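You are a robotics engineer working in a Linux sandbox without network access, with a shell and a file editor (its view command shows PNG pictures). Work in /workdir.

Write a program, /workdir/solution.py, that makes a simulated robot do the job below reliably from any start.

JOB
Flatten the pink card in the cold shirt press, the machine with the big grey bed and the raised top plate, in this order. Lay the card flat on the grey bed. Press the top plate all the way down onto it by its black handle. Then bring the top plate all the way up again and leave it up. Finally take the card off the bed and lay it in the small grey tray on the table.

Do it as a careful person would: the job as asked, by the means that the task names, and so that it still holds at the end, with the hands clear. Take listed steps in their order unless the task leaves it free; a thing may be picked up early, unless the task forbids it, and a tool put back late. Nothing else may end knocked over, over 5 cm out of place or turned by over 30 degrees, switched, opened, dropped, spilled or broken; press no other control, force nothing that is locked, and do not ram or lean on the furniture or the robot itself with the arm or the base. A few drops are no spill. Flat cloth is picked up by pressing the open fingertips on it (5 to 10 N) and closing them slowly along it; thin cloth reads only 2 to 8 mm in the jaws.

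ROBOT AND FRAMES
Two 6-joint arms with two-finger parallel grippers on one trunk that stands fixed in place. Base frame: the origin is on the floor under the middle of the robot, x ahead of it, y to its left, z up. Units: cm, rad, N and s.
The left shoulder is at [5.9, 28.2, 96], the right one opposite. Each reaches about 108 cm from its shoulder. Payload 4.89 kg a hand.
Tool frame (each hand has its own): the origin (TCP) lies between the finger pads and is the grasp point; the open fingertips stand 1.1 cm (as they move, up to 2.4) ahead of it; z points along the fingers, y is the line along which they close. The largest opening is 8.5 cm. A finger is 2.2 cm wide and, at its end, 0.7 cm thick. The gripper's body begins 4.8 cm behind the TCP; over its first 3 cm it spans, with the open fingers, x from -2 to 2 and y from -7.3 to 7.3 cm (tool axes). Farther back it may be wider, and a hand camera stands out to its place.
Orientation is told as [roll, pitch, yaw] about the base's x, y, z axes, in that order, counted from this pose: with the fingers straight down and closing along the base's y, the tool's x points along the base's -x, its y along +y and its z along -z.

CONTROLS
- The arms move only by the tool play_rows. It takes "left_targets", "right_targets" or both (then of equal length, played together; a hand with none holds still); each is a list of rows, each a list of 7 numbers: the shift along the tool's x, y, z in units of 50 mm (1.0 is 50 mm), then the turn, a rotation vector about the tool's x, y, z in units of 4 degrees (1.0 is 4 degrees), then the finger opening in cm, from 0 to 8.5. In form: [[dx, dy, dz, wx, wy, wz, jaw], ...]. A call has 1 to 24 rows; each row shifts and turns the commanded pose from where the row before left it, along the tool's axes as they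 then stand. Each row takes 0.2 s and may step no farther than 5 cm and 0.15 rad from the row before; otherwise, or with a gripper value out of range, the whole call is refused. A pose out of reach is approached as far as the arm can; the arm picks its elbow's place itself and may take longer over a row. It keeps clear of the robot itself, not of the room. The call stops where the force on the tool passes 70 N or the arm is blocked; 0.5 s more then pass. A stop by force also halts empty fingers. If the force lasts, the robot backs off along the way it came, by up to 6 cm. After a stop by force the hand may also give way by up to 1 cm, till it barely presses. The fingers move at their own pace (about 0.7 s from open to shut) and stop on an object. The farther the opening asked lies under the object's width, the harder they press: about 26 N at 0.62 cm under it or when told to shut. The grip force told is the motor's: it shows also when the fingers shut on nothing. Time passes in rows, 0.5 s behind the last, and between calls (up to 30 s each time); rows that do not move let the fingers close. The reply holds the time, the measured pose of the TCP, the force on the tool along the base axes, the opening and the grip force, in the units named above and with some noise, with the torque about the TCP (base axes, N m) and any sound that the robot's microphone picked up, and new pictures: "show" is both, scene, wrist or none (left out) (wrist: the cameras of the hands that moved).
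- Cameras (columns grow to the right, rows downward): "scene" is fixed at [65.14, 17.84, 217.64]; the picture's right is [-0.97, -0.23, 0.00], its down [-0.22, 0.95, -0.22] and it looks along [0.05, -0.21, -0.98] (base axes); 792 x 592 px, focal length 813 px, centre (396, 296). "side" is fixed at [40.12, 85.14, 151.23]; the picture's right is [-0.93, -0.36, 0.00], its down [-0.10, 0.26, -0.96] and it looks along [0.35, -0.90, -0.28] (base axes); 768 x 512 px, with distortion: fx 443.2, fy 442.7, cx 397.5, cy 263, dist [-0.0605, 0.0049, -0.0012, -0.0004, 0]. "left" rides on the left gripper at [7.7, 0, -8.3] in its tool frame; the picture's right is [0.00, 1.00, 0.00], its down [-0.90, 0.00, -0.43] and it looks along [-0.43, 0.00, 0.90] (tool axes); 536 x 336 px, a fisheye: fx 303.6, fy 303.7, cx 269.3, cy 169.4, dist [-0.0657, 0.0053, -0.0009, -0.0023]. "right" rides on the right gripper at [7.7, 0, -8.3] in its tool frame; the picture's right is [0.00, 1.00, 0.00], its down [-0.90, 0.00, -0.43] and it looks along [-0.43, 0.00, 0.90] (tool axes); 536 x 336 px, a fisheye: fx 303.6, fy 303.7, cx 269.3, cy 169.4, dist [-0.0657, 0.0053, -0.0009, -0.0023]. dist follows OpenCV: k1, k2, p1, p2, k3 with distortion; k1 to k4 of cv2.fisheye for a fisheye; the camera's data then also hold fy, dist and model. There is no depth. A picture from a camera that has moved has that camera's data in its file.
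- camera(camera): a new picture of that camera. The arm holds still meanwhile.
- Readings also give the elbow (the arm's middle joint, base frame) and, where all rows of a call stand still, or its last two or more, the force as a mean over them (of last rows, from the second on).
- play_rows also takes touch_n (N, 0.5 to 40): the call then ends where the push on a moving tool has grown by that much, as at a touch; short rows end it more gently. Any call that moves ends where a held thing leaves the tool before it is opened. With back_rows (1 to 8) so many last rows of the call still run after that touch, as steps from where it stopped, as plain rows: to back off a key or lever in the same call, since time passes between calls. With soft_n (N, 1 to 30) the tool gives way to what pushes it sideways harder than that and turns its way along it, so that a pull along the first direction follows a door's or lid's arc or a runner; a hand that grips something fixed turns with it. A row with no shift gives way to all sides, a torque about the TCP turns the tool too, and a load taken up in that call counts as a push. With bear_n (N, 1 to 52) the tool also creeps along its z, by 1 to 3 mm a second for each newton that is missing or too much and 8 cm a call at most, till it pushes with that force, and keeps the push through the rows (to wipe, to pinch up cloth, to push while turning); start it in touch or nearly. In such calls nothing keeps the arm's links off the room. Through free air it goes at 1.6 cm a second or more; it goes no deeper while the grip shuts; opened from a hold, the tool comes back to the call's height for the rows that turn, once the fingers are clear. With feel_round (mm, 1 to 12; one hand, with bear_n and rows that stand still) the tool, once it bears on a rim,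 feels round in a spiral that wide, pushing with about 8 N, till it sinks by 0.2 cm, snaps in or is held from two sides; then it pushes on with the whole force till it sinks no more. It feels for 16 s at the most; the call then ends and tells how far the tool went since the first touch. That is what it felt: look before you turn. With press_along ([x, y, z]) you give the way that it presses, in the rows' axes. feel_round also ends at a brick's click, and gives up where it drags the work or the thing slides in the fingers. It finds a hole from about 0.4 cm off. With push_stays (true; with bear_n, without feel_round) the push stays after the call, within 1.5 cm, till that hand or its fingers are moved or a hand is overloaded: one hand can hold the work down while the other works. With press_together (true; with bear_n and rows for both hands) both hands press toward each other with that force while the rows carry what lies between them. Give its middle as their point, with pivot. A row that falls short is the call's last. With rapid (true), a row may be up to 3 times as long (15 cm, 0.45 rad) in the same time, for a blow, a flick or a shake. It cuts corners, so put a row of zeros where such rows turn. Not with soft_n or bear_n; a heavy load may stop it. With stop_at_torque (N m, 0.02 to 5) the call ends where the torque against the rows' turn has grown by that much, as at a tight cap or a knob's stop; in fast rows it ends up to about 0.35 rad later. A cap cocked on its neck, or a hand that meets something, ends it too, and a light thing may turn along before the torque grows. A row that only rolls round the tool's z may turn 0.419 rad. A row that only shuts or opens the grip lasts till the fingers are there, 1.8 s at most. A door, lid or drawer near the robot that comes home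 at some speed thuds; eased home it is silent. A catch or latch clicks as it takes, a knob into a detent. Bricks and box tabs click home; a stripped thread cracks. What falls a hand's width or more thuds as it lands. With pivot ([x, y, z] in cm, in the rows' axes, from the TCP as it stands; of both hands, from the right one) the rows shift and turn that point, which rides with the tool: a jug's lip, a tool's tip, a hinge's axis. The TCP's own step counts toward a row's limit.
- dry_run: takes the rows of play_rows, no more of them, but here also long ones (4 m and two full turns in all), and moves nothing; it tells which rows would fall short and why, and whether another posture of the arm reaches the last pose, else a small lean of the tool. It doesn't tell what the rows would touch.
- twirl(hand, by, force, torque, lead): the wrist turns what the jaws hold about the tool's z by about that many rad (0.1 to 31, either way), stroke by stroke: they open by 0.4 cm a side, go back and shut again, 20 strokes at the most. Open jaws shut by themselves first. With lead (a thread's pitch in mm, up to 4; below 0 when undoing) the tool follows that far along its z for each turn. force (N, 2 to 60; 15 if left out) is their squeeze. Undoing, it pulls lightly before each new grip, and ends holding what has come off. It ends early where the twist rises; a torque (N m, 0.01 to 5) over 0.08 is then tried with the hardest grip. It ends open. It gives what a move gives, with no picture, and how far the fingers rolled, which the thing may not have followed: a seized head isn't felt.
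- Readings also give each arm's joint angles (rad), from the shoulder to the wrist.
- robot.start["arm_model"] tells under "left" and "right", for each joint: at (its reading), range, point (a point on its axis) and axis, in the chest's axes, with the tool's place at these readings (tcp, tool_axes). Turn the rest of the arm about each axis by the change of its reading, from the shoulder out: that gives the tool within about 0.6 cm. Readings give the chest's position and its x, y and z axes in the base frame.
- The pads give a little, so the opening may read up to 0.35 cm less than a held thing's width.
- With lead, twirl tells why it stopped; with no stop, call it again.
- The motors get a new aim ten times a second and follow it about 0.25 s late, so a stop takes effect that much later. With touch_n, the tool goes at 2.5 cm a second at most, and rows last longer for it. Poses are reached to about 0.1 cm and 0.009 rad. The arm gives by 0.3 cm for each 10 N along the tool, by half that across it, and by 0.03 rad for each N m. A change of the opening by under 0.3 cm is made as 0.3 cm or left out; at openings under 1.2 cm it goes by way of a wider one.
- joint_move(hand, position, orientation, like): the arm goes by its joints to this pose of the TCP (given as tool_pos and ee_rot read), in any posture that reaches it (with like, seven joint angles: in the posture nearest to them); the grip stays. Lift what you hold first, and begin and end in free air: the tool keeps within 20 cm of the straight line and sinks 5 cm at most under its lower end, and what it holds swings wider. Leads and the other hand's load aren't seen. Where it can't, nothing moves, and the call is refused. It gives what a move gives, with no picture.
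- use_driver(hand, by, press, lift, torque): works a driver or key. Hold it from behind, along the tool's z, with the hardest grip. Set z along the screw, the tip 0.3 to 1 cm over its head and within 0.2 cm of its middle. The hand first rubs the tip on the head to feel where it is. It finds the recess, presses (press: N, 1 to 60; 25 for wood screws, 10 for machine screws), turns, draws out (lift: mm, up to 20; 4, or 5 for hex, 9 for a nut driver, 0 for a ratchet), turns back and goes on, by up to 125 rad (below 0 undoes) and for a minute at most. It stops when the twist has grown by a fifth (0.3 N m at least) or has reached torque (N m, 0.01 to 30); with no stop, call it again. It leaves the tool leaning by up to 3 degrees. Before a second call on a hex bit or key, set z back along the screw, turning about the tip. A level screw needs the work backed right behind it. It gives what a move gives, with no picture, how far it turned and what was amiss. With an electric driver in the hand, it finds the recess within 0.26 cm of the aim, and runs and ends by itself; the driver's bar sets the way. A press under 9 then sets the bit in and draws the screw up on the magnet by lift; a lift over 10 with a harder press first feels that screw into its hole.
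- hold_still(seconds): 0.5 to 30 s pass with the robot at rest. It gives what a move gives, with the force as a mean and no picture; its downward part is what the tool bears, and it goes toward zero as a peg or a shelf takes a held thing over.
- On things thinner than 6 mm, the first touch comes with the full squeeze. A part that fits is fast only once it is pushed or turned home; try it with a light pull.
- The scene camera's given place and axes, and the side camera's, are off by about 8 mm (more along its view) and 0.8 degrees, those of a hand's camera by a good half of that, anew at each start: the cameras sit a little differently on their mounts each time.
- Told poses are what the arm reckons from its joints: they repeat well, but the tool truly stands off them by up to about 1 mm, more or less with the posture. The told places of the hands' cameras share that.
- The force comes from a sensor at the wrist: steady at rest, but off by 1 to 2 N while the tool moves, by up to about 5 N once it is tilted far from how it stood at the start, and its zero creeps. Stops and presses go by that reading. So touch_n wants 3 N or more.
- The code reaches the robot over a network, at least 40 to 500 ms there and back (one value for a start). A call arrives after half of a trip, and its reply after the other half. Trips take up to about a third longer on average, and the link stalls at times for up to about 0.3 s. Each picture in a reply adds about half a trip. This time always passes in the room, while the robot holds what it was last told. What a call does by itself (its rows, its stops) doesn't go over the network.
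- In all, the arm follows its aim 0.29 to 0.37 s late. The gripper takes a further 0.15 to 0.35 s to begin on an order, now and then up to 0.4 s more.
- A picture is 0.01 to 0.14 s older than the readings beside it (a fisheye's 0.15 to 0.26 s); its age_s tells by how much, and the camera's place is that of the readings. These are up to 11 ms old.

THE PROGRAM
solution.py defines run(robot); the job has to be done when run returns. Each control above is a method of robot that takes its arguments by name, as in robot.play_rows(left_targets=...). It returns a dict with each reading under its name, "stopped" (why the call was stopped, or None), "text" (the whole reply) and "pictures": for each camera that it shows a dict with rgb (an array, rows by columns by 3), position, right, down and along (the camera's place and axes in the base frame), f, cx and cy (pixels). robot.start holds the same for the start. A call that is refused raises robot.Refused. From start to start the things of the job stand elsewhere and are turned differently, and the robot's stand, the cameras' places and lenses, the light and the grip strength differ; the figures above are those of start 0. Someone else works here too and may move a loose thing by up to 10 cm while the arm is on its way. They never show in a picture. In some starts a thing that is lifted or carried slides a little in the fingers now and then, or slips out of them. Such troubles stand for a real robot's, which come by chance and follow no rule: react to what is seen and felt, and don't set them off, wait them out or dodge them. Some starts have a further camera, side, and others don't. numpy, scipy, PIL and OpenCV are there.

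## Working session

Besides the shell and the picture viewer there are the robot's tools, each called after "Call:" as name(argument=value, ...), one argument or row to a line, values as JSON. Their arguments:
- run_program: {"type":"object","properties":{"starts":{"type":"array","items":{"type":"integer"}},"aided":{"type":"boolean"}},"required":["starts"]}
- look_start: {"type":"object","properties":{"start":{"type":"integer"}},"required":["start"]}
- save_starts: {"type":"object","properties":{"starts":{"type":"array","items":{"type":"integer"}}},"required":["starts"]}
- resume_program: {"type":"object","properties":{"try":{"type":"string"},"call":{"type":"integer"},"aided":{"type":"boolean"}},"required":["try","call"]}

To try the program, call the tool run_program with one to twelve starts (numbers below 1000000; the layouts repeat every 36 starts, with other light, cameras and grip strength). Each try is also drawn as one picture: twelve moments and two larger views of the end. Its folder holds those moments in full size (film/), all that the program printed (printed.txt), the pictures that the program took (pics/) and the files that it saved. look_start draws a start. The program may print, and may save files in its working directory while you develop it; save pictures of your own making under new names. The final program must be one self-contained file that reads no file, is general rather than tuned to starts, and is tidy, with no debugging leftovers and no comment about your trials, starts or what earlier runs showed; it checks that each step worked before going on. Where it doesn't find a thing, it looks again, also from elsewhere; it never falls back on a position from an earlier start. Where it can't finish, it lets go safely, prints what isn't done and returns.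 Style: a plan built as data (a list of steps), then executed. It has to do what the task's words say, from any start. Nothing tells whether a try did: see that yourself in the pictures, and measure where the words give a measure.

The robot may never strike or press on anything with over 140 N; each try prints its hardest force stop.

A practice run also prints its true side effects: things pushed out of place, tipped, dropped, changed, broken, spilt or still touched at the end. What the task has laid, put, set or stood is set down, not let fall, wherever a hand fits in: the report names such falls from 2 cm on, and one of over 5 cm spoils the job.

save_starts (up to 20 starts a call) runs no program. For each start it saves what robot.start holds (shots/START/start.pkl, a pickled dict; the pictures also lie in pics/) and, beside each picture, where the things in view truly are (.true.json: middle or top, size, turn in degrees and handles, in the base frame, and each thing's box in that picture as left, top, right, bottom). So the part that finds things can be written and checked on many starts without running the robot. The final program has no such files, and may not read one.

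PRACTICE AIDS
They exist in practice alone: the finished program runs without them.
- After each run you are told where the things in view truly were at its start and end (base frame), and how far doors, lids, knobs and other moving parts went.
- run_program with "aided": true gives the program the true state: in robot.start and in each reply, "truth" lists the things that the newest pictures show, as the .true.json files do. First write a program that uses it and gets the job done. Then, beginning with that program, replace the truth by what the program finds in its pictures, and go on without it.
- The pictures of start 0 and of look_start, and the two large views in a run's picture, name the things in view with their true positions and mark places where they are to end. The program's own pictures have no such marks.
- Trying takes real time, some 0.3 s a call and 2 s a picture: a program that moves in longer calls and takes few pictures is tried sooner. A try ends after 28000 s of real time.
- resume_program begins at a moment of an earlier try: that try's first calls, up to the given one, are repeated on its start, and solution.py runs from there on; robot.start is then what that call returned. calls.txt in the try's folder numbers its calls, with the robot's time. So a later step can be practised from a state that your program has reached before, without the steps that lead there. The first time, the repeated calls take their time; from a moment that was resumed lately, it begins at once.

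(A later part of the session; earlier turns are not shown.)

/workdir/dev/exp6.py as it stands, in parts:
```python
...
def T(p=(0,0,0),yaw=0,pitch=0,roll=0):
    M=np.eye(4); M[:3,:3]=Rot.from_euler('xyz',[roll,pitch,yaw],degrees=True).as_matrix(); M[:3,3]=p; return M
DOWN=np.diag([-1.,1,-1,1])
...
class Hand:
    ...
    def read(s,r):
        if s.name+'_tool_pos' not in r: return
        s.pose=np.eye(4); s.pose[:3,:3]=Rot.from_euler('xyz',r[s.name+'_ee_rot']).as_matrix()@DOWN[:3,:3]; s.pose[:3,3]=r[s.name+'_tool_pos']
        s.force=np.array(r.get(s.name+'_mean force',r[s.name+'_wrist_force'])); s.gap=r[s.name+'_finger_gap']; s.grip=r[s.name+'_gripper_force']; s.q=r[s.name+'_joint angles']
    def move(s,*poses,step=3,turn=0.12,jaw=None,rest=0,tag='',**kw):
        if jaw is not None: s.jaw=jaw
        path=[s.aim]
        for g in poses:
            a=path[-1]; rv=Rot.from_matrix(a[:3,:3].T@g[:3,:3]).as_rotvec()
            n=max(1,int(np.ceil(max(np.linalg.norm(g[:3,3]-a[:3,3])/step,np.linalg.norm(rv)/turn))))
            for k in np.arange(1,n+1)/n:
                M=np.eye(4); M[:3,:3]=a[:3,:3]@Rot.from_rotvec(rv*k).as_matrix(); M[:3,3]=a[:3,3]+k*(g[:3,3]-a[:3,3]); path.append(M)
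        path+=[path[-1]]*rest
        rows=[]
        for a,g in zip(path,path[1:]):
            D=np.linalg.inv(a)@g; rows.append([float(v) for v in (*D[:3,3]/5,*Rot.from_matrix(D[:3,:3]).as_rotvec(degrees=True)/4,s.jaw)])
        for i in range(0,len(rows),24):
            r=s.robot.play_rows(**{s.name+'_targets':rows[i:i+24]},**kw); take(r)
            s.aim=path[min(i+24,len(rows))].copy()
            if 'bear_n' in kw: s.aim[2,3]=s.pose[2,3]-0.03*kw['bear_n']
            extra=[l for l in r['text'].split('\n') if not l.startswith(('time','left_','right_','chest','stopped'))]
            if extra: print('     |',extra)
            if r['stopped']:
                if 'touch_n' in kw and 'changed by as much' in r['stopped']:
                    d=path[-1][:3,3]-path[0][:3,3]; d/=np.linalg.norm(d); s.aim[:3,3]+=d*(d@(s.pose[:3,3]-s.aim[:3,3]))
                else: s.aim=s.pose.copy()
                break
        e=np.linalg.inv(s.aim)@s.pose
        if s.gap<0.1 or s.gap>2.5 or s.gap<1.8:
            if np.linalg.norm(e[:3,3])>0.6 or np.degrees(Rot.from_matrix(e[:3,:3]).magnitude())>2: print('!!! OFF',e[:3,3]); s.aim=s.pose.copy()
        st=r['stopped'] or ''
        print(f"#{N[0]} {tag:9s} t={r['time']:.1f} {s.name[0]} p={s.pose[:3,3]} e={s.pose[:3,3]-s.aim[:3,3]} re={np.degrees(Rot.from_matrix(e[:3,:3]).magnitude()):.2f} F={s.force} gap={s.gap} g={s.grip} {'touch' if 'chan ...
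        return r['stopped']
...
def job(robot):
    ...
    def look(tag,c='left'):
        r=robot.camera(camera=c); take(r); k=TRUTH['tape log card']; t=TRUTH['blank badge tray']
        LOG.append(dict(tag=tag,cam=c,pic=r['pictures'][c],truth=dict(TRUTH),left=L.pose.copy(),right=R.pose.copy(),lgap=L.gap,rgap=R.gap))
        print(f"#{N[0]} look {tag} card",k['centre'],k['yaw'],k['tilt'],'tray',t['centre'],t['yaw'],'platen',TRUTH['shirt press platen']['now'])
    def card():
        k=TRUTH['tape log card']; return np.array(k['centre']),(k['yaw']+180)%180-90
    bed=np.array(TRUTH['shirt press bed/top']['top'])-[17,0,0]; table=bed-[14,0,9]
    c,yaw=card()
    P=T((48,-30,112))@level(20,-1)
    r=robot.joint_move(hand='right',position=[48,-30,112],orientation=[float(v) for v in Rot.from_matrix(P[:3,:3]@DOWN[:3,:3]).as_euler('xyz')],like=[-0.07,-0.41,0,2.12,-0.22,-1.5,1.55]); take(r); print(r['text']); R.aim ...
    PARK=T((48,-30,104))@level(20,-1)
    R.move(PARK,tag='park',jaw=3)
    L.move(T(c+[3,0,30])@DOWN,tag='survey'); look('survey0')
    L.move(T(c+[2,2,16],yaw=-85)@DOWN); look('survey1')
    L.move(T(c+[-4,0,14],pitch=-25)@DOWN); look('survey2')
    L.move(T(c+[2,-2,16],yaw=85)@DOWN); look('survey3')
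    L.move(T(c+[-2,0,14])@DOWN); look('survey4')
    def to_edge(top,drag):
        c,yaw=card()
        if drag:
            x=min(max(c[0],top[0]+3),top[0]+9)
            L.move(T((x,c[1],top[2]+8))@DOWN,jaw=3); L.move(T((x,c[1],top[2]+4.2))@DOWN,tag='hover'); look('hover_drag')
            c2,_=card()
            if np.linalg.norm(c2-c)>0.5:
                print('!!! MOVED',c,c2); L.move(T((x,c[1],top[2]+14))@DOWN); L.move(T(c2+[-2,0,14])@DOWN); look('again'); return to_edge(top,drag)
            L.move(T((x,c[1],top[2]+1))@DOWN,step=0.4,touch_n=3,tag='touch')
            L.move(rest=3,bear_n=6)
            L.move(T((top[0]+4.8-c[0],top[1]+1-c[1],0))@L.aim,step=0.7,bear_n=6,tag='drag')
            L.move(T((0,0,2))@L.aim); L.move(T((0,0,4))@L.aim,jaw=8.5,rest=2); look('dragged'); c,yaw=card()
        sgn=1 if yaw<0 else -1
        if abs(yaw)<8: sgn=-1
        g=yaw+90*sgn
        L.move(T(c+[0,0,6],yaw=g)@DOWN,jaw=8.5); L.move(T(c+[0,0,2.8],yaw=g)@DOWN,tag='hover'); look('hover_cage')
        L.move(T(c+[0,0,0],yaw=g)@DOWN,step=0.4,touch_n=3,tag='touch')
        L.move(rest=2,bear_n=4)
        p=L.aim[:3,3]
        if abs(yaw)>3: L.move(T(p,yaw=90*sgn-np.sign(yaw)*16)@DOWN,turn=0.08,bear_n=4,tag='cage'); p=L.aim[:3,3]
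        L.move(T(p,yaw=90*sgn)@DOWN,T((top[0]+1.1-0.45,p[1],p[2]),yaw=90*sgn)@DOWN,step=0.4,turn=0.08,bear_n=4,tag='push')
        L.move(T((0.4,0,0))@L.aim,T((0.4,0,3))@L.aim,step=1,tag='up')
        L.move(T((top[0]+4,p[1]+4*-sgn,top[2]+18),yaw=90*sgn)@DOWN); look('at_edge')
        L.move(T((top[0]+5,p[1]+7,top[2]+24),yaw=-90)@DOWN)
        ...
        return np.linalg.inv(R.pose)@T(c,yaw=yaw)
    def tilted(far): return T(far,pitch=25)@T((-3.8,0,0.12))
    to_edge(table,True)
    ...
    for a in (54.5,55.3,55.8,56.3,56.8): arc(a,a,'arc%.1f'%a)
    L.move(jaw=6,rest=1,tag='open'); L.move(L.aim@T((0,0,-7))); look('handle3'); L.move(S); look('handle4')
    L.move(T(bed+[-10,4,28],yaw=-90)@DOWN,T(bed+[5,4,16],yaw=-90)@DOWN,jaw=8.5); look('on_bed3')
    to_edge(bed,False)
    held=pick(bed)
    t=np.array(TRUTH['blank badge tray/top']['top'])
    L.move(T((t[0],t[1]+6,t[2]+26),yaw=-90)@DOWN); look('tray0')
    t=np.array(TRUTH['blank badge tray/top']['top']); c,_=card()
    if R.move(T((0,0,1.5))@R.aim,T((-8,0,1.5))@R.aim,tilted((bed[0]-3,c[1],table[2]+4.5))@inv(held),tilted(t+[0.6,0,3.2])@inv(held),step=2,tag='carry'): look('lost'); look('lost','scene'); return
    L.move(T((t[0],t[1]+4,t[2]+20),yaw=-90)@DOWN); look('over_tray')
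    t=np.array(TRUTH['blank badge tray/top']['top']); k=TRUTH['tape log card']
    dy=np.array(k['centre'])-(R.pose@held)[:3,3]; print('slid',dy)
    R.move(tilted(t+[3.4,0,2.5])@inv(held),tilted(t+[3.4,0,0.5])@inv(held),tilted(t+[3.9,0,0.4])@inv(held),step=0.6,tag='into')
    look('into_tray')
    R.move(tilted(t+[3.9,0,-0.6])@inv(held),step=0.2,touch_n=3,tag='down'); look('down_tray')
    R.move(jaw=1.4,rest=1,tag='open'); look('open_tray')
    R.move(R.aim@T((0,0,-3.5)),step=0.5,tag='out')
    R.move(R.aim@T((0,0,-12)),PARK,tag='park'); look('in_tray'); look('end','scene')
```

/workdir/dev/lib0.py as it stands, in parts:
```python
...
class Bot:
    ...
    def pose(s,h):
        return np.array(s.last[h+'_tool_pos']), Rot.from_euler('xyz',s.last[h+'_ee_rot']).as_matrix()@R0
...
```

View /workdir/runs/008_start6/film.png

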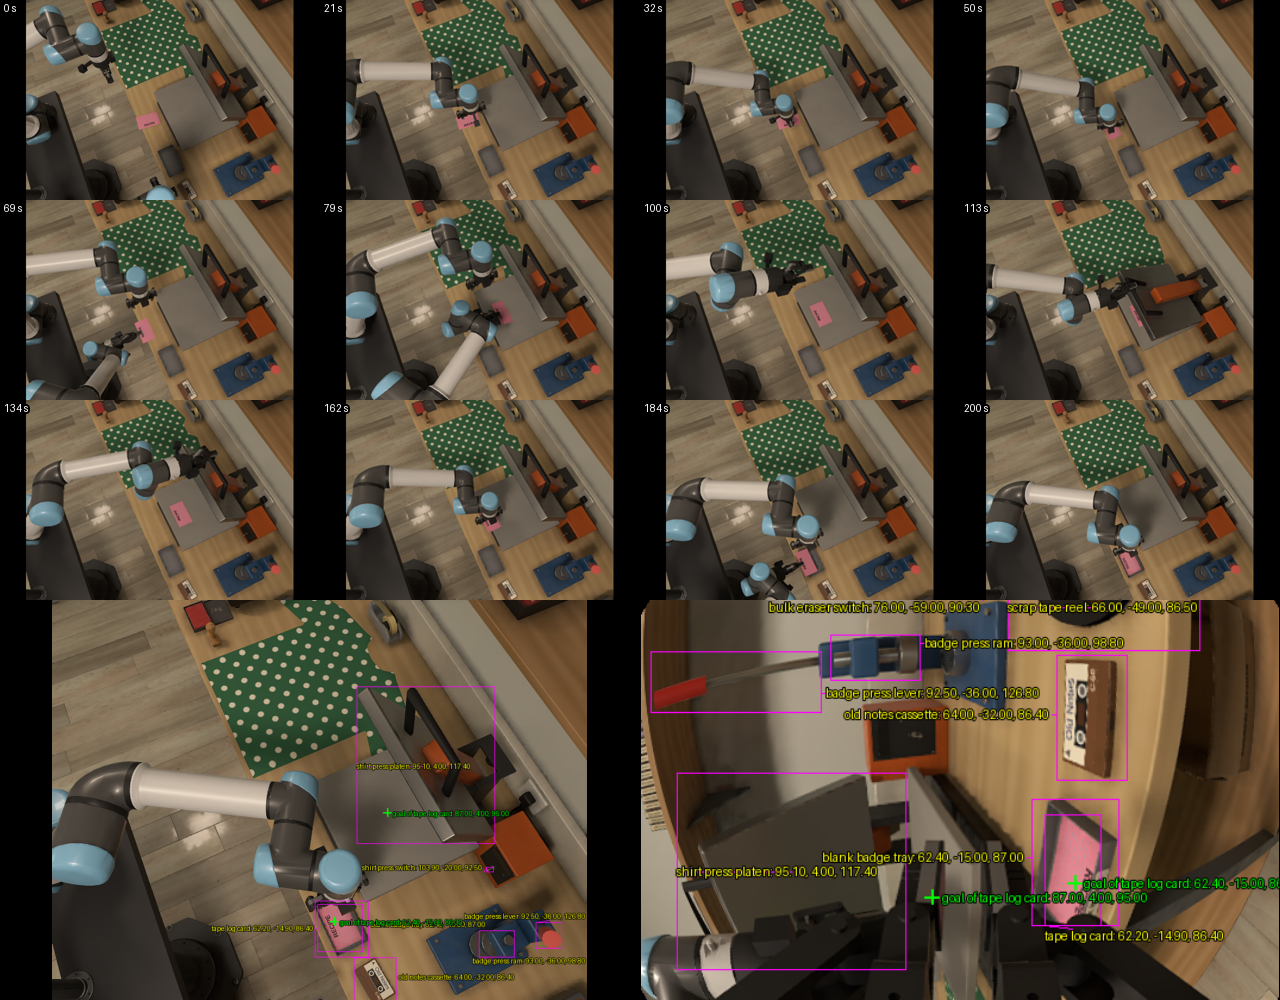

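```bash
cd /workdir; python3 - <<'E'
s=open('dev/exp6.py').read()
s=s.replace("""'chest','stopped'))]""","""'chest','stopped')) and 'joints allow' not in l]""")
s=s.replace("print('!!! OFF',e[:3,3]); s.aim=s.pose.copy()","print('!!! OFF',e[:3,3])")
s=s.replace("; print(r['text']); R.aim","; R.aim")
s=s.replace("def tilted(far): return T(far,pitch=25)@T((-3.8,0,0.12))","def tilted(far,p=25): return T(far,pitch=p)@T((-3.8,0,0.12))")
s=s.replace("tilted(t+[0.6,0,3.2])","tilted(t+[0.6,0,3.2],30)").replace("tilted(t+[3.4,0,2.5])","tilted(t+[3.3,0,2.5],30)").replace("tilted(t+[3.4,0,0.5])","tilted(t+[3.3,0,0.5],30)").replace("tilted(t+[3.9,0,0.4])","tilted(t+[4.05,0,0.4],30)").replace("tilted(t+[3.9,0,-0.6])","tilted(t+[4.05,0,-0.6],30)")
s=s.replace("""    def to_edge(top,drag):""","""    L.move(T(bed+[-2,6,22],yaw=-90)@DOWN); L.move(T(bed+[4,6,22],yaw=-90)@DOWN); look('bed0')
    L.move(T(bed+[4,-6,22],yaw=90)@DOWN); look('bed1')
    c,yaw=card()
    L.move(T(bed+[-8,0,22])@DOWN); L.move(T(c+[-2,0,14])@DOWN); look('survey5')
    def to_edge(top,drag):""")
open('dev/exp6.py','w').write(s)
E
cp dev/exp6.py solution.py
```

```text
(no output)
```

Call:
run_program(
  starts=[0,1,3,4,5,7,8,9,10,11,19,22],
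  aided=true,
)

```text
start 0: the program ran to its end; ended at 88 s after 45 calls; force stops 0; side effects: none; picture: runs/009_start0/film.png
truly, at the start (base frame, cm): tape log card middle [62.2, 7.9, 86.1], turned -89.0 degrees; shirt press bed top [87.0, 4.0, 95.0], turned -90.0 degrees; shirt press platen middle [95.1, 4.0, 117.4], turned to 55.0 degrees (shut 0.0, open 55.0); blank badge tray top [63.0, -15.0, 86.3], turned -90.0 degrees; old notes cassette middle [64.0, -32.0, 86.4], turned -85.0 degrees; blank badge tray middle [63.0, -15.0, 87.0], turned -90.0 degrees; badge press lever middle [92.5, -36.0, 126.8], turned to -0.0 degrees (shut 0.0, open 60.0); scrap tape reel middle [66.0, -49.0, 86.5], turned 15.0 degrees
truly, at the end (base frame, cm): tape log card middle [60.1, 5.9, 86.1], turned -89.0 degrees; shirt press bed top [87.0, 4.0, 95.0], turned -90.0 degrees; shirt press platen middle [95.1, 4.0, 117.4], turned to 55.0 degrees (shut 0.0, open 55.0); blank badge tray top [63.0, -15.0, 86.3], turned -90.0 degrees; blank badge tray middle [63.0, -15.0, 87.0], turned -90.0 degrees; old notes cassette middle [64.0, -32.0, 86.4], turned -85.0 degrees
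truly, parts that move: shirt press platen turns from 0 (shut) to 55 (open) degrees: 55 at the start, 55 to 55 on the way, 55 at the end; badge press lever turns from 0 (shut) to 60 (open) degrees: -0 at the start, -0 to -0 on the way, -0 at the end; bulk eraser switch turns from 0 (shut) to 50 (open) degrees: -0 at the start, -0 to -0 on the way, -0 at the end; badge press ram slides from 0 (shut) to 52 (open) mm: 0 at the start, 0 to 0 on the way, 0 at the end; shirt press switch turns from 0 (shut) to 50 (open) degrees: -0 at the start, -0 to -0 on the way, -0 at the end
.  ] re=19.71 F=[0.2 0.6 0.9] gap=3.04 g=0.2 touch
!!! OFF [-3.69  4.81 -0.18]
#26           t=55.3 l p=[65.89 12.71 88.55] e=[3.69 4.81 0.18] re=19.72 F=[-0.68  1.26  4.84] gap=3.04 g=0.3 
!!! OFF [-2.9   5.55 -0.18]
#27 drag      t=57.3 l p=[63.7  10.55 88.52] e=[2.9  5.55 0.18] re=19.72 F=[2.8 2.5 6. ] gap=3.08 g=0.5 
!!! OFF [-2.72  5.52  0.15]
#28           t=58.5 l p=[63.52 10.52 90.19] e=[ 2.72  5.52 -0.15] re=19.72 F=[-0.2  0.4  0. ] gap=3.04 g=0.0 
!!! OFF [-2.73  5.51  0.05]
#29           t=60.3 l p=[63.53 10.51 94.29] e=[ 2.73  5.51 -0.05] re=19.71 F=[-0.7   0.48 -0.35] gap=8.49 g=0.1 
#30 look dragged card [60.1, 5.9, 86.1] -89.0 0 tray [63.0, -15.0, 87.0] -90.0 platen 55.0
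!!! OFF [5.62 3.22 0.08]
#31           t=64.5 l p=[63.22 11.58 92.02] e=[ 3.12  5.68 -0.08] re=20.04 F=[0.1 0.2 0.5] gap=8.49 g=0.0 
!!! OFF [ 5.52  3.51 -1.98]
#32 hover     t=66.0 l p=[63.51 11.48 90.88] e=[3.41 5.58 1.98] re=20.70 F=[-4.9  3.9 38.5] gap=8.56 g=2.1 
#33 look hover_cage card [60.1, 5.9, 86.1] -89.0 0 tray [63.0, -15.0, 87.0] -90.0 platen 55.0
!!! OFF [5.5  3.64 0.  ]
#34 touch     t=68.2 l p=[63.64 11.46 90.75] e=[3.54 5.56 0.  ] re=21.15 F=[-1.  -0.7  1. ] gap=8.49 g=0.4 touch
!!! OFF [ 5.49  3.61 -0.12]
#35           t=69.6 l p=[63.61 11.45 90.81] e=[3.51 5.55 0.12] re=20.99 F=[-3.23  1.56  2.78] gap=8.49 g=0.1 
!!! OFF [ 6.67  3.91 -0.12]
#36 push      t=72.5 l p=[60.56 12.57 89.34] e=[3.91 6.67 0.12] re=20.74 F=[ 0.3  0.2 -0.3] gap=8.49 g=0.1 
!!! OFF [ 6.66  3.52 -0.15]
#37 up        t=74.5 l p=[60.57 12.56 92.37] e=[3.52 6.66 0.15] re=20.74 F=[ 0.6  0.5 -0.2] gap=8.49 g=0.0 
!!! OFF [ 5.79  3.45 -0.44]
#38           t=76.5 l p=[ 63.45  15.69 104.44] e=[3.45 5.79 0.44] re=20.74 F=[ 0.   0.5 -0.4] gap=8.49 g=0.0 
#39 look at_edge card [60.1, 5.9, 86.1] -89.0 0 tray [63.0, -15.0, 87.0] -90.0 platen 55.0
!!! OFF [ 5.51  3.82 -0.52]
#40           t=78.6 l p=[ 64.82  18.41 110.52] e=[3.82 5.51 0.52] re=20.74 F=[0.1 0.6 0.1] gap=8.49 g=0.1 
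#41 pregrip   t=82.6 r p=[49.12  5.84 86.12] e=[ 0.12 -0.06 -0.03] re=0.31 F=[ 3.  -4.6  1.6] gap=3.04 g=0.0 
#42 look pregrip card [60.1, 5.9, 86.1] -89.0 0 tray [63.0, -15.0, 87.0] -90.0 platen 55.0
#43 in        t=85.9 r p=[53.27  5.81 86.06] e=[ 0.12 -0.09 -0.09] re=0.17 F=[ 2.4 -3.6  0.7] gap=3.04 g=0.1 
#44 close     t=87.5 r p=[53.27  5.81 86.07] e=[ 0.12 -0.09 -0.08] re=0.17 F=[ 2.44 -3.7   0.8 ] gap=0.0 g=19.3 
#45 look gripped card [60.1, 5.9, 86.1] -89.0 0 tray [63.0, -15.0, 87.0] -90.0 platen 55.0
ABORT empty

start 1: the program ran to its end; ended at 76 s after 46 calls; force stops 0; side effects: none; picture: runs/009_start1/film.png
truly, at the start (base frame, cm): tape log card middle [64.0, 4.7, 86.1], turned 108.0 degrees; shirt press bed top [87.0, 4.0, 95.0], turned -90.0 degrees; shirt press platen middle [95.1, 4.0, 117.4], turned to 55.0 degrees (shut 0.0, open 55.0); blank badge tray top [63.0, -15.0, 86.3], turned -90.0 degrees; old notes cassette middle [64.0, -32.0, 86.4], turned -85.0 degrees; blank badge tray middle [63.0, -15.0, 87.0], turned -90.0 degrees; badge press lever middle [92.5, -36.0, 126.8], turned to -0.0 degrees (shut 0.0, open 60.0); scrap tape reel middle [66.0, -49.0, 86.5], turned 15.0 degrees
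truly, at the end (base frame, cm): tape log card middle [61.3, 5.9, 86.1], turned 108.0 degrees; shirt press bed top [87.0, 4.0, 95.0], turned -90.0 degrees; shirt press platen middle [95.1, 4.0, 117.4], turned to 55.0 degrees (shut 0.0, open 55.0); blank badge tray top [63.0, -15.0, 86.3], turned -90.0 degrees; blank badge tray middle [63.0, -15.0, 87.0], turned -90.0 degrees; old notes cassette middle [64.0, -32.0, 86.4], turned -85.0 degrees
truly, parts that move: shirt press platen turns from 0 (shut) to 55 (open) degrees: 55 at the start, 55 to 55 on the way, 55 at the end; badge press lever turns from 0 (shut) to 60 (open) degrees: -0 at the start, -0 to -0 on the way, -0 at the end; bulk eraser switch turns from 0 (shut) to 50 (open) degrees: -0 at the start, -0 to -0 on the way, -0 at the end; badge press ram slides from 0 (shut) to 52 (open) mm: 0 at the start, 0 to 0 on the way, 0 at the end; shirt press switch turns from 0 (shut) to 50 (open) degrees: -0 at the start, -0 to -0 on the way, -0 at the end
 re=20.23 F=[-1.4   0.3   4.78] gap=3.04 g=0.1 
!!! OFF [-2.93  5.48 -0.18]
#27 drag      t=47.9 l p=[63.73 10.48 88.57] e=[2.93 5.48 0.18] re=20.13 F=[ 1.8 -1.8  4.9] gap=3.04 g=0.8 
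!!! OFF [-2.72  5.5   0.15]
#28           t=48.8 l p=[63.52 10.5  90.24] e=[ 2.72  5.5  -0.15] re=20.12 F=[ 0.  -0.2 -0.4] gap=3.04 g=0.1 
!!! OFF [-2.73  5.53  0.14]
#29           t=50.9 l p=[63.53 10.53 94.25] e=[ 2.73  5.53 -0.14] re=20.11 F=[-0.29 -0.15 -0.36] gap=8.52 g=0.0 
#30 look dragged card [61.3, 5.9, 86.1] 108.0 0 tray [63.0, -15.0, 87.0] -90.0 platen 55.0
!!! OFF [ 4.23  4.52 -0.03]
#31           t=54.0 l p=[64.29 11.32 92.13] e=[2.99 5.42 0.03] re=20.05 F=[-4.9  3.2  5.2] gap=8.52 g=0.1 
!!! OFF [ 4.09  4.77 -2.63]
#32 hover     t=55.1 l p=[64.57 11.26 91.53] e=[3.27 5.36 2.63] re=20.94 F=[-12.9   8.9  53.4] gap=8.6 g=1.5 
#33 look hover_cage card [61.3, 5.9, 86.1] 108.0 0 tray [63.0, -15.0, 87.0] -90.0 platen 55.0
!!! OFF [4.03 4.76 0.  ]
#34 touch     t=56.3 l p=[64.58 11.2  91.33] e=[3.28 5.3  0.  ] re=21.51 F=[-6.3  0.8  0.7] gap=8.47 g=0.1 touch
!!! OFF [ 4.05  4.74 -0.12]
#35           t=57.4 l p=[64.56 11.22 91.42] e=[3.26 5.32 0.12] re=21.22 F=[-8.86  0.63  3.78] gap=8.47 g=0.1 
!!! OFF [ 6.07  1.83 -0.12]
#36 cage      t=59.7 l p=[64.73 11.23 91.2 ] e=[3.43 5.33 0.12] re=21.20 F=[-0.6  0.4  0.3] gap=8.52 g=0.0 
!!! OFF [ 6.91  3.94 -0.12]
#37 push      t=63.6 l p=[60.59 12.81 89.17] e=[3.94 6.91 0.12] re=21.01 F=[0.1 0.  0.2] gap=8.52 g=0.1 
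!!! OFF [ 6.78  3.48 -0.11]
#38 up        t=65.1 l p=[60.53 12.68 92.16] e=[3.48 6.78 0.11] re=20.97 F=[-0.6 -0.1 -0.2] gap=8.52 g=0.1 
!!! OFF [ 5.79  3.11 -0.54]
#39           t=66.8 l p=[ 63.11  15.69 104.54] e=[3.11 5.79 0.54] re=20.97 F=[-0.4  0.1 -0.3] gap=8.52 g=0.1 
#40 look at_edge card [61.3, 5.9, 86.1] 108.0 0 tray [63.0, -15.0, 87.0] -90.0 platen 55.0
!!! OFF [ 5.32  3.22 -0.65]
#41           t=68.3 l p=[ 64.22  18.22 110.65] e=[3.22 5.32 0.65] re=20.97 F=[-0.2  0.  -0.4] gap=8.52 g=0.0 
#42 pregrip   t=72.0 r p=[48.84  5.81 86.02] e=[-0.16 -0.09 -0.13] re=0.49 F=[-1.6  1.9 -2.5] gap=3.0 g=0.1 
#43 look pregrip card [61.3, 5.9, 86.1] 108.0 0 tray [63.0, -15.0, 87.0] -90.0 platen 55.0
#44 in        t=74.5 r p=[52.95  5.8  85.91] e=[-0.2  -0.1  -0.24] re=0.41 F=[-1.7  1.9 -2.3] gap=3.0 g=0.1 
#45 close     t=76.0 r p=[52.94  5.8  85.91] e=[-0.21 -0.1  -0.24] re=0.54 F=[-1.54  1.91 -2.41] gap=0.0 g=21.8 
#46 look gripped card [61.3, 5.9, 86.1] 108.0 0 tray [63.0, -15.0, 87.0] -90.0 platen 55.0
ABORT empty

start 3: the program ran to its end; ended at 197 s after 118 calls; force stops 0; side effects: none; picture: runs/009_start3/film.png
truly, at the start (base frame, cm): tape log card middle [61.2, 15.2, 86.1], turned -59.0 degrees; shirt press bed top [87.0, 9.0, 95.0], turned -90.0 degrees; shirt press platen middle [95.1, 9.0, 117.4], turned to 55.0 degrees (shut 0.0, open 55.0); blank badge tray top [63.0, -10.0, 86.3], turned -90.0 degrees; old notes cassette middle [64.0, -27.0, 86.4], turned -85.0 degrees; badge press lever middle [92.5, -31.0, 126.8], turned to -0.0 degrees (shut 0.0, open 60.0); scrap tape reel middle [66.0, -44.0, 86.5], turned 15.0 degrees; blank badge tray middle [63.0, -10.0, 87.0], turned -90.0 degrees
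truly, at the end (base frame, cm): tape log card middle [63.3, -9.8, 86.4], turned -90.0 degrees; shirt press bed top [87.0, 9.0, 95.0], turned -90.0 degrees; shirt press platen middle [95.1, 9.0, 117.4], turned to 55.0 degrees (shut 0.0, open 55.0); blank badge tray top [63.1, -10.0, 86.3], turned -90.0 degrees; blank badge tray middle [63.1, -10.0, 87.0], turned -90.0 degrees; old notes cassette middle [64.0, -27.0, 86.4], turned -85.0 degrees; scrap tape reel middle [66.0, -44.0, 86.5], turned 15.0 degrees; bulk eraser switch middle [76.0, -54.0, 90.3], turned to -0.0 degrees (shut 0.0, open 50.0); badge press ram middle [93.0, -31.0, 98.8], slid to 0.0 (shut 0.0, open 5.2); sticky tape reel middle [66.2, -64.0, 86.5], turned 25.0 degrees; badge press lever middle [92.5, -31.0, 126.8], turned to -0.0 degrees (shut 0.0, open 60.0); shirt press switch middle [103.9, -15.0, 92.5], turned to -0.0 degrees (shut 0.0, open 50.0)
truly, parts that move: shirt press platen turns from 0 (shut) to 55 (open) degrees: 55 at the start, 0.2 to 55 on the way, 55 at the end; badge press lever turns from 0 (shut) to 60 (open) degrees: -0 at the start, -0 to -0 on the way, -0 at the end; bulk eraser switch turns from 0 (shut) to 50 (open) degrees: -0 at the start, -0 to -0 on the way, -0 at the end; badge press ram slides from 0 (shut) to 52 (open) mm: 0 at the start, 0 to 0 on the way, 0 at the end; shirt press switch turns from 0 (shut) to 50 (open) degrees: -0 at the start, -0 to -0 on the way, -0 at the end
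98.84] e=[ 0.01 -0.04 -0.1 ] re=0.13 F=[ 0.5 -0.3 -0.8] gap=8.5 g=0.0 
#96           t=166.0 l p=[ 74.03  12.95 112.92] e=[ 0.03 -0.05 -0.08] re=0.13 F=[ 0.8 -0.5  0.1] gap=8.5 g=0.0 
#97 look at_edge card [71.2, 9.0, 95.1] -90.0 0 tray [63.0, -10.0, 87.0] -90.0 platen 55.0
#98           t=167.4 l p=[ 75.04  15.91 118.89] e=[ 0.04 -0.09 -0.11] re=0.17 F=[ 0.8  0.  -0.1] gap=8.5 g=0.0 
#99 pregrip   t=171.8 r p=[62.79  9.15 95.22] e=[-0.21  0.15  0.07] re=0.34 F=[-2.   0.7  2.7] gap=3.01 g=0.1 
#100 look pregrip card [71.2, 9.0, 95.1] -90.0 0 tray [63.0, -10.0, 87.0] -90.0 platen 55.0
#101 in        t=174.4 r p=[66.89  9.1  95.27] e=[-0.26  0.1   0.12] re=0.27 F=[-1.7  0.1  2.8] gap=3.01 g=0.0 
#102 close     t=175.9 r p=[66.89  9.1  95.26] e=[-0.26  0.1   0.11] re=0.33 F=[-1.66  0.09  2.86] gap=0.24 g=16.5 
#103 look gripped card [71.2, 9.0, 95.3] -90.0 0 tray [63.0, -10.0, 87.0] -90.0 platen 55.0
#104           t=178.5 l p=[ 63.01  -4.07 112.22] e=[ 0.01 -0.07 -0.08] re=0.17 F=[ 1.2 -0.3  0.3] gap=8.5 g=0.0 
#105 look tray0 card [71.2, 9.0, 95.3] -90.0 0 tray [63.0, -10.0, 87.0] -90.0 platen 55.0
#106 carry     t=183.2 r p=[56.48 -9.77 93.81] e=[-0.24  0.13  0.01] re=0.24 F=[-0.8 -0.2  1.5] gap=0.24 g=16.3 
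#107           t=184.5 l p=[ 63.04  -6.05 106.23] e=[ 0.04 -0.05 -0.07] re=0.17 F=[0.3 0.1 0.6] gap=8.5 g=0.1 
#108 look over_tray card [60.2, -9.9, 91.6] -90.0 30 tray [63.0, -10.0, 87.0] -90.0 platen 55.0
slid [ 0.06 -0.03  0.1 ]
#109 into      t=187.6 r p=[60.02 -9.71 91.03] e=[-0.15  0.19  0.03] re=0.24 F=[-1.1 -0.4  1.5] gap=0.24 g=15.8 
#110 look into_tray card [63.7, -9.8, 88.8] -90.0 30 tray [63.0, -10.0, 87.0] -90.0 platen 55.0
#111 down      t=189.6 r p=[59.96 -9.71 90.24] e=[-0.21  0.19  0.  ] re=0.17 F=[-1.3  0.5  2.7] gap=0.24 g=16.2 touch
#112 look down_tray card [63.7, -9.8, 88.1] -90.0 29 tray [63.1, -10.0, 87.0] -90.0 platen 55.0
#113 open      t=191.1 r p=[59.96 -9.74 90.16] e=[-0.21  0.16 -0.08] re=0.38 F=[-1.2   0.01  1.94] gap=1.4 g=0.0 
#114 look open_tray card [63.6, -9.8, 87.8] -90.0 24 tray [63.1, -10.0, 87.0] -90.0 platen 55.0
#115 out       t=193.5 r p=[56.95 -9.75 92.  ] e=[-0.19  0.16  0.  ] re=0.38 F=[-1.2  0.2  1.5] gap=1.4 g=0.1 
#116 park      t=196.6 r p=[ 47.9  -29.97 103.96] e=[-0.1   0.03 -0.04] re=0.57 F=[-1.5  0.6  2. ] gap=1.4 g=0.1 
#117 look in_tray card [63.3, -9.8, 86.4] -90.0 0 tray [63.1, -10.0, 87.0] -90.0 platen 55.0
#118 look end card [63.3, -9.8, 86.4] -90.0 0 tray [63.1, -10.0, 87.0] -90.0 platen 55.0

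start 4: the program ran to its end; ended at 87 s after 48 calls; force stops 1, the hardest at 82 N; side effects: none; picture: runs/009_start4/film.png
truly, at the start (base frame, cm): tape log card middle [64.5, 8.4, 86.1], turned 79.0 degrees; shirt press bed top [87.0, 4.0, 95.0], turned -90.0 degrees; shirt press platen middle [95.1, 4.0, 117.4], turned to 55.0 degrees (shut 0.0, open 55.0); blank badge tray top [63.0, -15.0, 86.3], turned -90.0 degrees; old notes cassette middle [64.0, -32.0, 86.4], turned -85.0 degrees; blank badge tray middle [63.0, -15.0, 87.0], turned -90.0 degrees; badge press lever middle [92.5, -36.0, 126.8], turned to -0.0 degrees (shut 0.0, open 60.0); scrap tape reel middle [66.0, -49.0, 86.5], turned 15.0 degrees
truly, at the end (base frame, cm): tape log card middle [64.5, 8.4, 86.1], turned 79.0 degrees; shirt press bed top [87.0, 4.0, 95.0], turned -90.0 degrees; shirt press platen middle [95.1, 4.0, 117.4], turned to 55.0 degrees (shut 0.0, open 55.0); blank badge tray top [63.0, -15.0, 86.3], turned -90.0 degrees; blank badge tray middle [63.0, -15.0, 87.0], turned -90.0 degrees; old notes cassette middle [64.0, -32.0, 86.4], turned -85.0 degrees
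truly, parts that move: shirt press platen turns from 0 (shut) to 55 (open) degrees: 55 at the start, 55 to 55 on the way, 55 at the end; badge press lever turns from 0 (shut) to 60 (open) degrees: -0 at the start, -0 to -0 on the way, -0 at the end; bulk eraser switch turns from 0 (shut) to 50 (open) degrees: -0 at the start, -0 to -0 on the way, -0 at the end; badge press ram slides from 0 (shut) to 52 (open) mm: 0 at the start, 0 to 0 on the way, 0 at the end; shirt press switch turns from 0 (shut) to 50 (open) degrees: -0 at the start, -0 to -0 on the way, -0 at the end
1 11.09 93.48] e=[0. 0. 0.] re=0.00 F=[-26.2   9.3  15.6] gap=7.85 g=0.0 stopped in row 2 (left hand): the force on the tool passed its limit at 82 N (the readings are from after the stop); the commanded pose is now the measured one
#33 look hover_cage card [64.5, 8.4, 86.1] 79.0 0 tray [63.0, -15.0, 87.0] -90.0 platen 55.0
     | ['stops so far: 1, the hardest at 82 N']
!!! OFF [ 0.1   0.31 -0.14]
#34 touch     t=56.8 l p=[67.14 11.1  93.76] e=[-0.32 -0.04  0.14] re=22.68 F=[-20.4   7.1  10.5] gap=8.0 g=0.1 touch
     | ['stops so far: 1, the hardest at 82 N']
!!! OFF [ 0.07  0.49 -0.12]
#35           t=58.0 l p=[66.97 11.16 93.91] e=[-0.49  0.02  0.12] re=22.40 F=[-21.68   8.43   5.88] gap=8.05 g=0.0 
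     | ['stops so far: 1, the hardest at 82 N']
!!! OFF [ 0.28  0.15 -0.12]
#36 cage      t=60.0 l p=[67.4  10.83 95.08] e=[-0.06 -0.31  0.12] re=22.96 F=[-2.9 -3.5  8.4] gap=8.47 g=0.0 
     | ['stops so far: 1, the hardest at 82 N']
     | ['stops so far: 1, the hardest at 82 N']
!!! OFF [-3.65 -0.77 -0.12]
#38 push      t=67.9 l p=[57.42 14.79 92.61] e=[0.77 3.65 0.12] re=22.61 F=[ 0.  -0.9  0.8] gap=8.53 g=0.1 
     | ['stops so far: 1, the hardest at 82 N']
!!! OFF [-3.56 -0.25 -0.09]
#39 up        t=69.5 l p=[57.3  14.7  95.58] e=[0.25 3.56 0.09] re=22.61 F=[-0.4 -0.9 -0.2] gap=8.53 g=0.1 
     | ['stops so far: 1, the hardest at 82 N']
!!! OFF [-2.73  2.74 -0.18]
#40           t=71.0 l p=[ 57.26   9.87 104.18] e=[-2.74  2.73  0.18] re=22.63 F=[-0.4 -0.2  0.4] gap=8.53 g=0.0 
#41 look at_edge card [64.5, 8.4, 86.1] 79.0 0 tray [63.0, -15.0, 87.0] -90.0 platen 55.0
     | ['stops so far: 1, the hardest at 82 N']
     | ['stops so far: 1, the hardest at 82 N']
!!! OFF [ 1.54  0.18 -0.93]
#43           t=78.1 l p=[ 61.18  19.68 110.93] e=[0.18 1.54 0.93] re=22.66 F=[ 0.1 -0.8  0.3] gap=8.53 g=0.0 
     | ['stops so far: 1, the hardest at 82 N']
#44 pregrip   t=82.3 r p=[49.04  8.36 86.09] e=[ 0.04 -0.04 -0.06] re=0.25 F=[-2.5 -1.  -1.3] gap=2.95 g=0.0 
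#45 look pregrip card [64.5, 8.4, 86.1] 79.0 0 tray [63.0, -15.0, 87.0] -90.0 platen 55.0
     | ['stops so far: 1, the hardest at 82 N']
#46 in        t=84.9 r p=[53.21  8.37 86.08] e=[ 0.06 -0.03 -0.07] re=0.30 F=[-2.5 -0.9 -1.8] gap=2.95 g=0.1 
     | ['stops so far: 1, the hardest at 82 N']
#47 close     t=86.5 r p=[53.2   8.37 86.08] e=[ 0.05 -0.03 -0.07] re=0.25 F=[-2.61 -0.8  -1.62] gap=0.0 g=35.2 
#48 look gripped card [64.5, 8.4, 86.1] 79.0 0 tray [63.0, -15.0, 87.0] -90.0 platen 55.0
ABORT empty

start 5: the program ran to its end; ended at 178 s after 103 calls; force stops 0; side effects: press lid is still touched; picture: runs/009_start5/film.png
truly, at the start (base frame, cm): tape log card middle [61.2, 15.5, 86.1], turned 133.0 degrees; shirt press bed top [87.0, 9.0, 95.0], turned -90.0 degrees; shirt press platen middle [95.1, 9.0, 117.4], turned to 55.0 degrees (shut 0.0, open 55.0); blank badge tray top [63.0, -10.0, 86.3], turned -90.0 degrees; old notes cassette middle [64.0, -27.0, 86.4], turned -85.0 degrees; badge press lever middle [92.5, -31.0, 126.8], turned to -0.0 degrees (shut 0.0, open 60.0); scrap tape reel middle [66.0, -44.0, 86.5], turned 15.0 degrees; blank badge tray middle [63.0, -10.0, 87.0], turned -90.0 degrees
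truly, at the end (base frame, cm): tape log card middle [78.3, 9.1, 95.1], turned 90.0 degrees; shirt press bed top [87.0, 9.0, 95.0], turned -90.0 degrees; shirt press platen middle [94.0, 9.0, 116.3], turned to 51.0 degrees (shut 0.0, open 55.0); blank badge tray top [63.0, -10.0, 86.3], turned -90.0 degrees; blank badge tray middle [63.0, -10.0, 87.0], turned -90.0 degrees; old notes cassette middle [64.0, -27.0, 86.4], turned -85.0 degrees; shirt press switch middle [103.9, -15.0, 92.5], turned to -0.0 degrees (shut 0.0, open 50.0)
truly, parts that move: shirt press platen turns from 0 (shut) to 55 (open) degrees: 55 at the start, 0.2 to 55 on the way, 51 at the end; badge press lever turns from 0 (shut) to 60 (open) degrees: -0 at the start, -0 to -0 on the way, -0 at the end; bulk eraser switch turns from 0 (shut) to 50 (open) degrees: -0 at the start, -0 to -0 on the way, -0 at the end; shirt press switch turns from 0 (shut) to 50 (open) degrees: -0 at the start, -0 to -0 on the way, -0 at the end; badge press ram slides from 0 (shut) to 52 (open) mm: 0 at the start, 0 to 0 on the way, 0 at the end
 p=[ 75.26  12.96 111.78] e=[ 0.26 -0.04  0.78] re=0.27 F=[-0.5  0.3  0. ] gap=8.51 g=0.0 
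#88 look on_bed3 card [78.3, 9.1, 95.1] 90.0 0 tray [63.0, -10.0, 87.0] -90.0 platen 50.8
     | ['the left wrist leant on something, up to 33 N', 'stops so far: 1']
#89           t=153.7 l p=[ 76.68  11.26 107.54] e=[0. 0. 0.] re=0.00 F=[-0.4  0.2  0.1] gap=8.51 g=0.1 stopped in row 4 (left hand): the arm was blocked; the commanded pose is now the measured one
     | ['the left wrist leant on something, up to 41 N', 'stops so far: 2']
#90 hover     t=155.5 l p=[ 75.56  11.   106.86] e=[0. 0. 0.] re=0.00 F=[ 0.   0.  -0.1] gap=8.51 g=0.0 stopped in row 3 (left hand): the arm was blocked; the commanded pose is now the measured one
#91 look hover_cage card [78.3, 9.1, 95.1] 90.0 0 tray [63.0, -10.0, 87.0] -90.0 platen 50.9
     | ['the left wrist leant on something, up to 27 N', 'stops so far: 2']
#92 touch     t=159.8 l p=[ 76.86   9.97 100.76] e=[-0.12 -0.05 -0.02] re=0.26 F=[-0.2  0.4 -0.2] gap=8.51 g=0.0 touch
     | ['the left wrist leant on something, up to 21 N', 'stops so far: 2']
#93           t=160.9 l p=[ 77.    10.09 100.61] e=[0.02 0.07 0.12] re=0.34 F=[-0.22  0.11 -0.02] gap=8.51 g=0.1 
     | ['stops so far: 2']
#94 push      t=165.0 l p=[70.62 10.06 97.76] e=[-0.03  0.04  0.12] re=0.44 F=[ 0.5  0.2 -0.1] gap=8.51 g=0.2 
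     | ['stops so far: 2']
#95 up        t=166.4 l p=[ 70.98  10.09 100.76] e=[-0.07  0.07  0.12] re=0.44 F=[-0.1  0.2 -0.5] gap=8.51 g=0.3 
     | ['stops so far: 2']
#96           t=168.2 l p=[ 73.92  14.08 113.11] e=[-0.08  0.06  0.11] re=0.46 F=[ 0.  -0.2 -0.4] gap=8.51 g=0.0 
#97 look at_edge card [78.3, 9.1, 95.1] 90.0 0 tray [63.0, -10.0, 87.0] -90.0 platen 50.9
     | ['stops so far: 2']
!!! OFF [-0.2  -0.41  0.45]
#98           t=169.5 l p=[ 74.59  16.82 118.55] e=[-0.41 -0.2  -0.45] re=0.76 F=[-10.4  -4.7 -13.4] gap=8.29 g=0.1 
     | ['stops so far: 2']
#99 pregrip   t=173.8 r p=[62.84  9.12 95.09] e=[-0.16  0.02 -0.06] re=0.36 F=[-3.4  1.   1.7] gap=3.0 g=0.0 
#100 look pregrip card [78.3, 9.1, 95.1] 90.0 0 tray [63.0, -10.0, 87.0] -90.0 platen 50.9
     | ['stops so far: 2']
#101 in        t=176.3 r p=[66.99  9.18 95.09] e=[-0.16  0.08 -0.06] re=0.20 F=[-4.4  1.8  1.7] gap=3.0 g=0.0 
     | ['stops so far: 2']
#102 close     t=177.8 r p=[66.99  9.17 95.1 ] e=[-0.16  0.07 -0.05] re=0.20 F=[-4.18  1.87  1.49] gap=0.0 g=15.8 
#103 look gripped card [78.3, 9.1, 95.1] 90.0 0 tray [63.0, -10.0, 87.0] -90.0 platen 51.0
ABORT empty

start 7: the program ran to its end; ended at 97 s after 52 calls; force stops 2, the hardest at 113 N; side effects: card broken; card is still touched; card doesn't lie flat; picture: runs/009_start7/film.png
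truly, at the start (base frame, cm): tape log card middle [61.6, 5.9, 86.1], turned -20.0 degrees; shirt press bed top [87.0, -1.0, 95.0], turned -90.0 degrees; shirt press platen middle [95.1, -1.0, 117.4], turned to 55.0 degrees (shut 0.0, open 55.0); blank badge tray top [63.0, -20.0, 86.3], turned -90.0 degrees; blank badge tray middle [63.0, -20.0, 87.0], turned -90.0 degrees; old notes cassette middle [64.0, -37.0, 86.4], turned -85.0 degrees; badge press lever middle [92.5, -41.0, 126.8], turned to -0.0 degrees (shut 0.0, open 60.0)
truly, at the end (base frame, cm): tape log card middle [66.6, -0.9, 91.0], turned -91.0 degrees; shirt press bed top [87.0, -1.0, 95.0], turned -90.0 degrees; shirt press platen middle [95.1, -1.0, 117.4], turned to 55.0 degrees (shut 0.0, open 55.0); blank badge tray top [63.0, -20.0, 86.3], turned -90.0 degrees; blank badge tray middle [63.0, -20.0, 87.0], turned -90.0 degrees; old notes cassette middle [64.0, -37.0, 86.4], turned -85.0 degrees; shirt press switch middle [103.9, -25.0, 92.5], turned to -0.0 degrees (shut 0.0, open 50.0)
truly, parts that move: shirt press platen turns from 0 (shut) to 55 (open) degrees: 55 at the start, 55 to 55 on the way, 55 at the end; badge press lever turns from 0 (shut) to 60 (open) degrees: -0 at the start, -0 to -0 on the way, -0 at the end; shirt press switch turns from 0 (shut) to 50 (open) degrees: -0 at the start, -0 to -0 on the way, -0 at the end
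F=[-3.2 -3.1  5.7] gap=8.56 g=0.4 
     | ['stops so far: 1, the hardest at 113 N']
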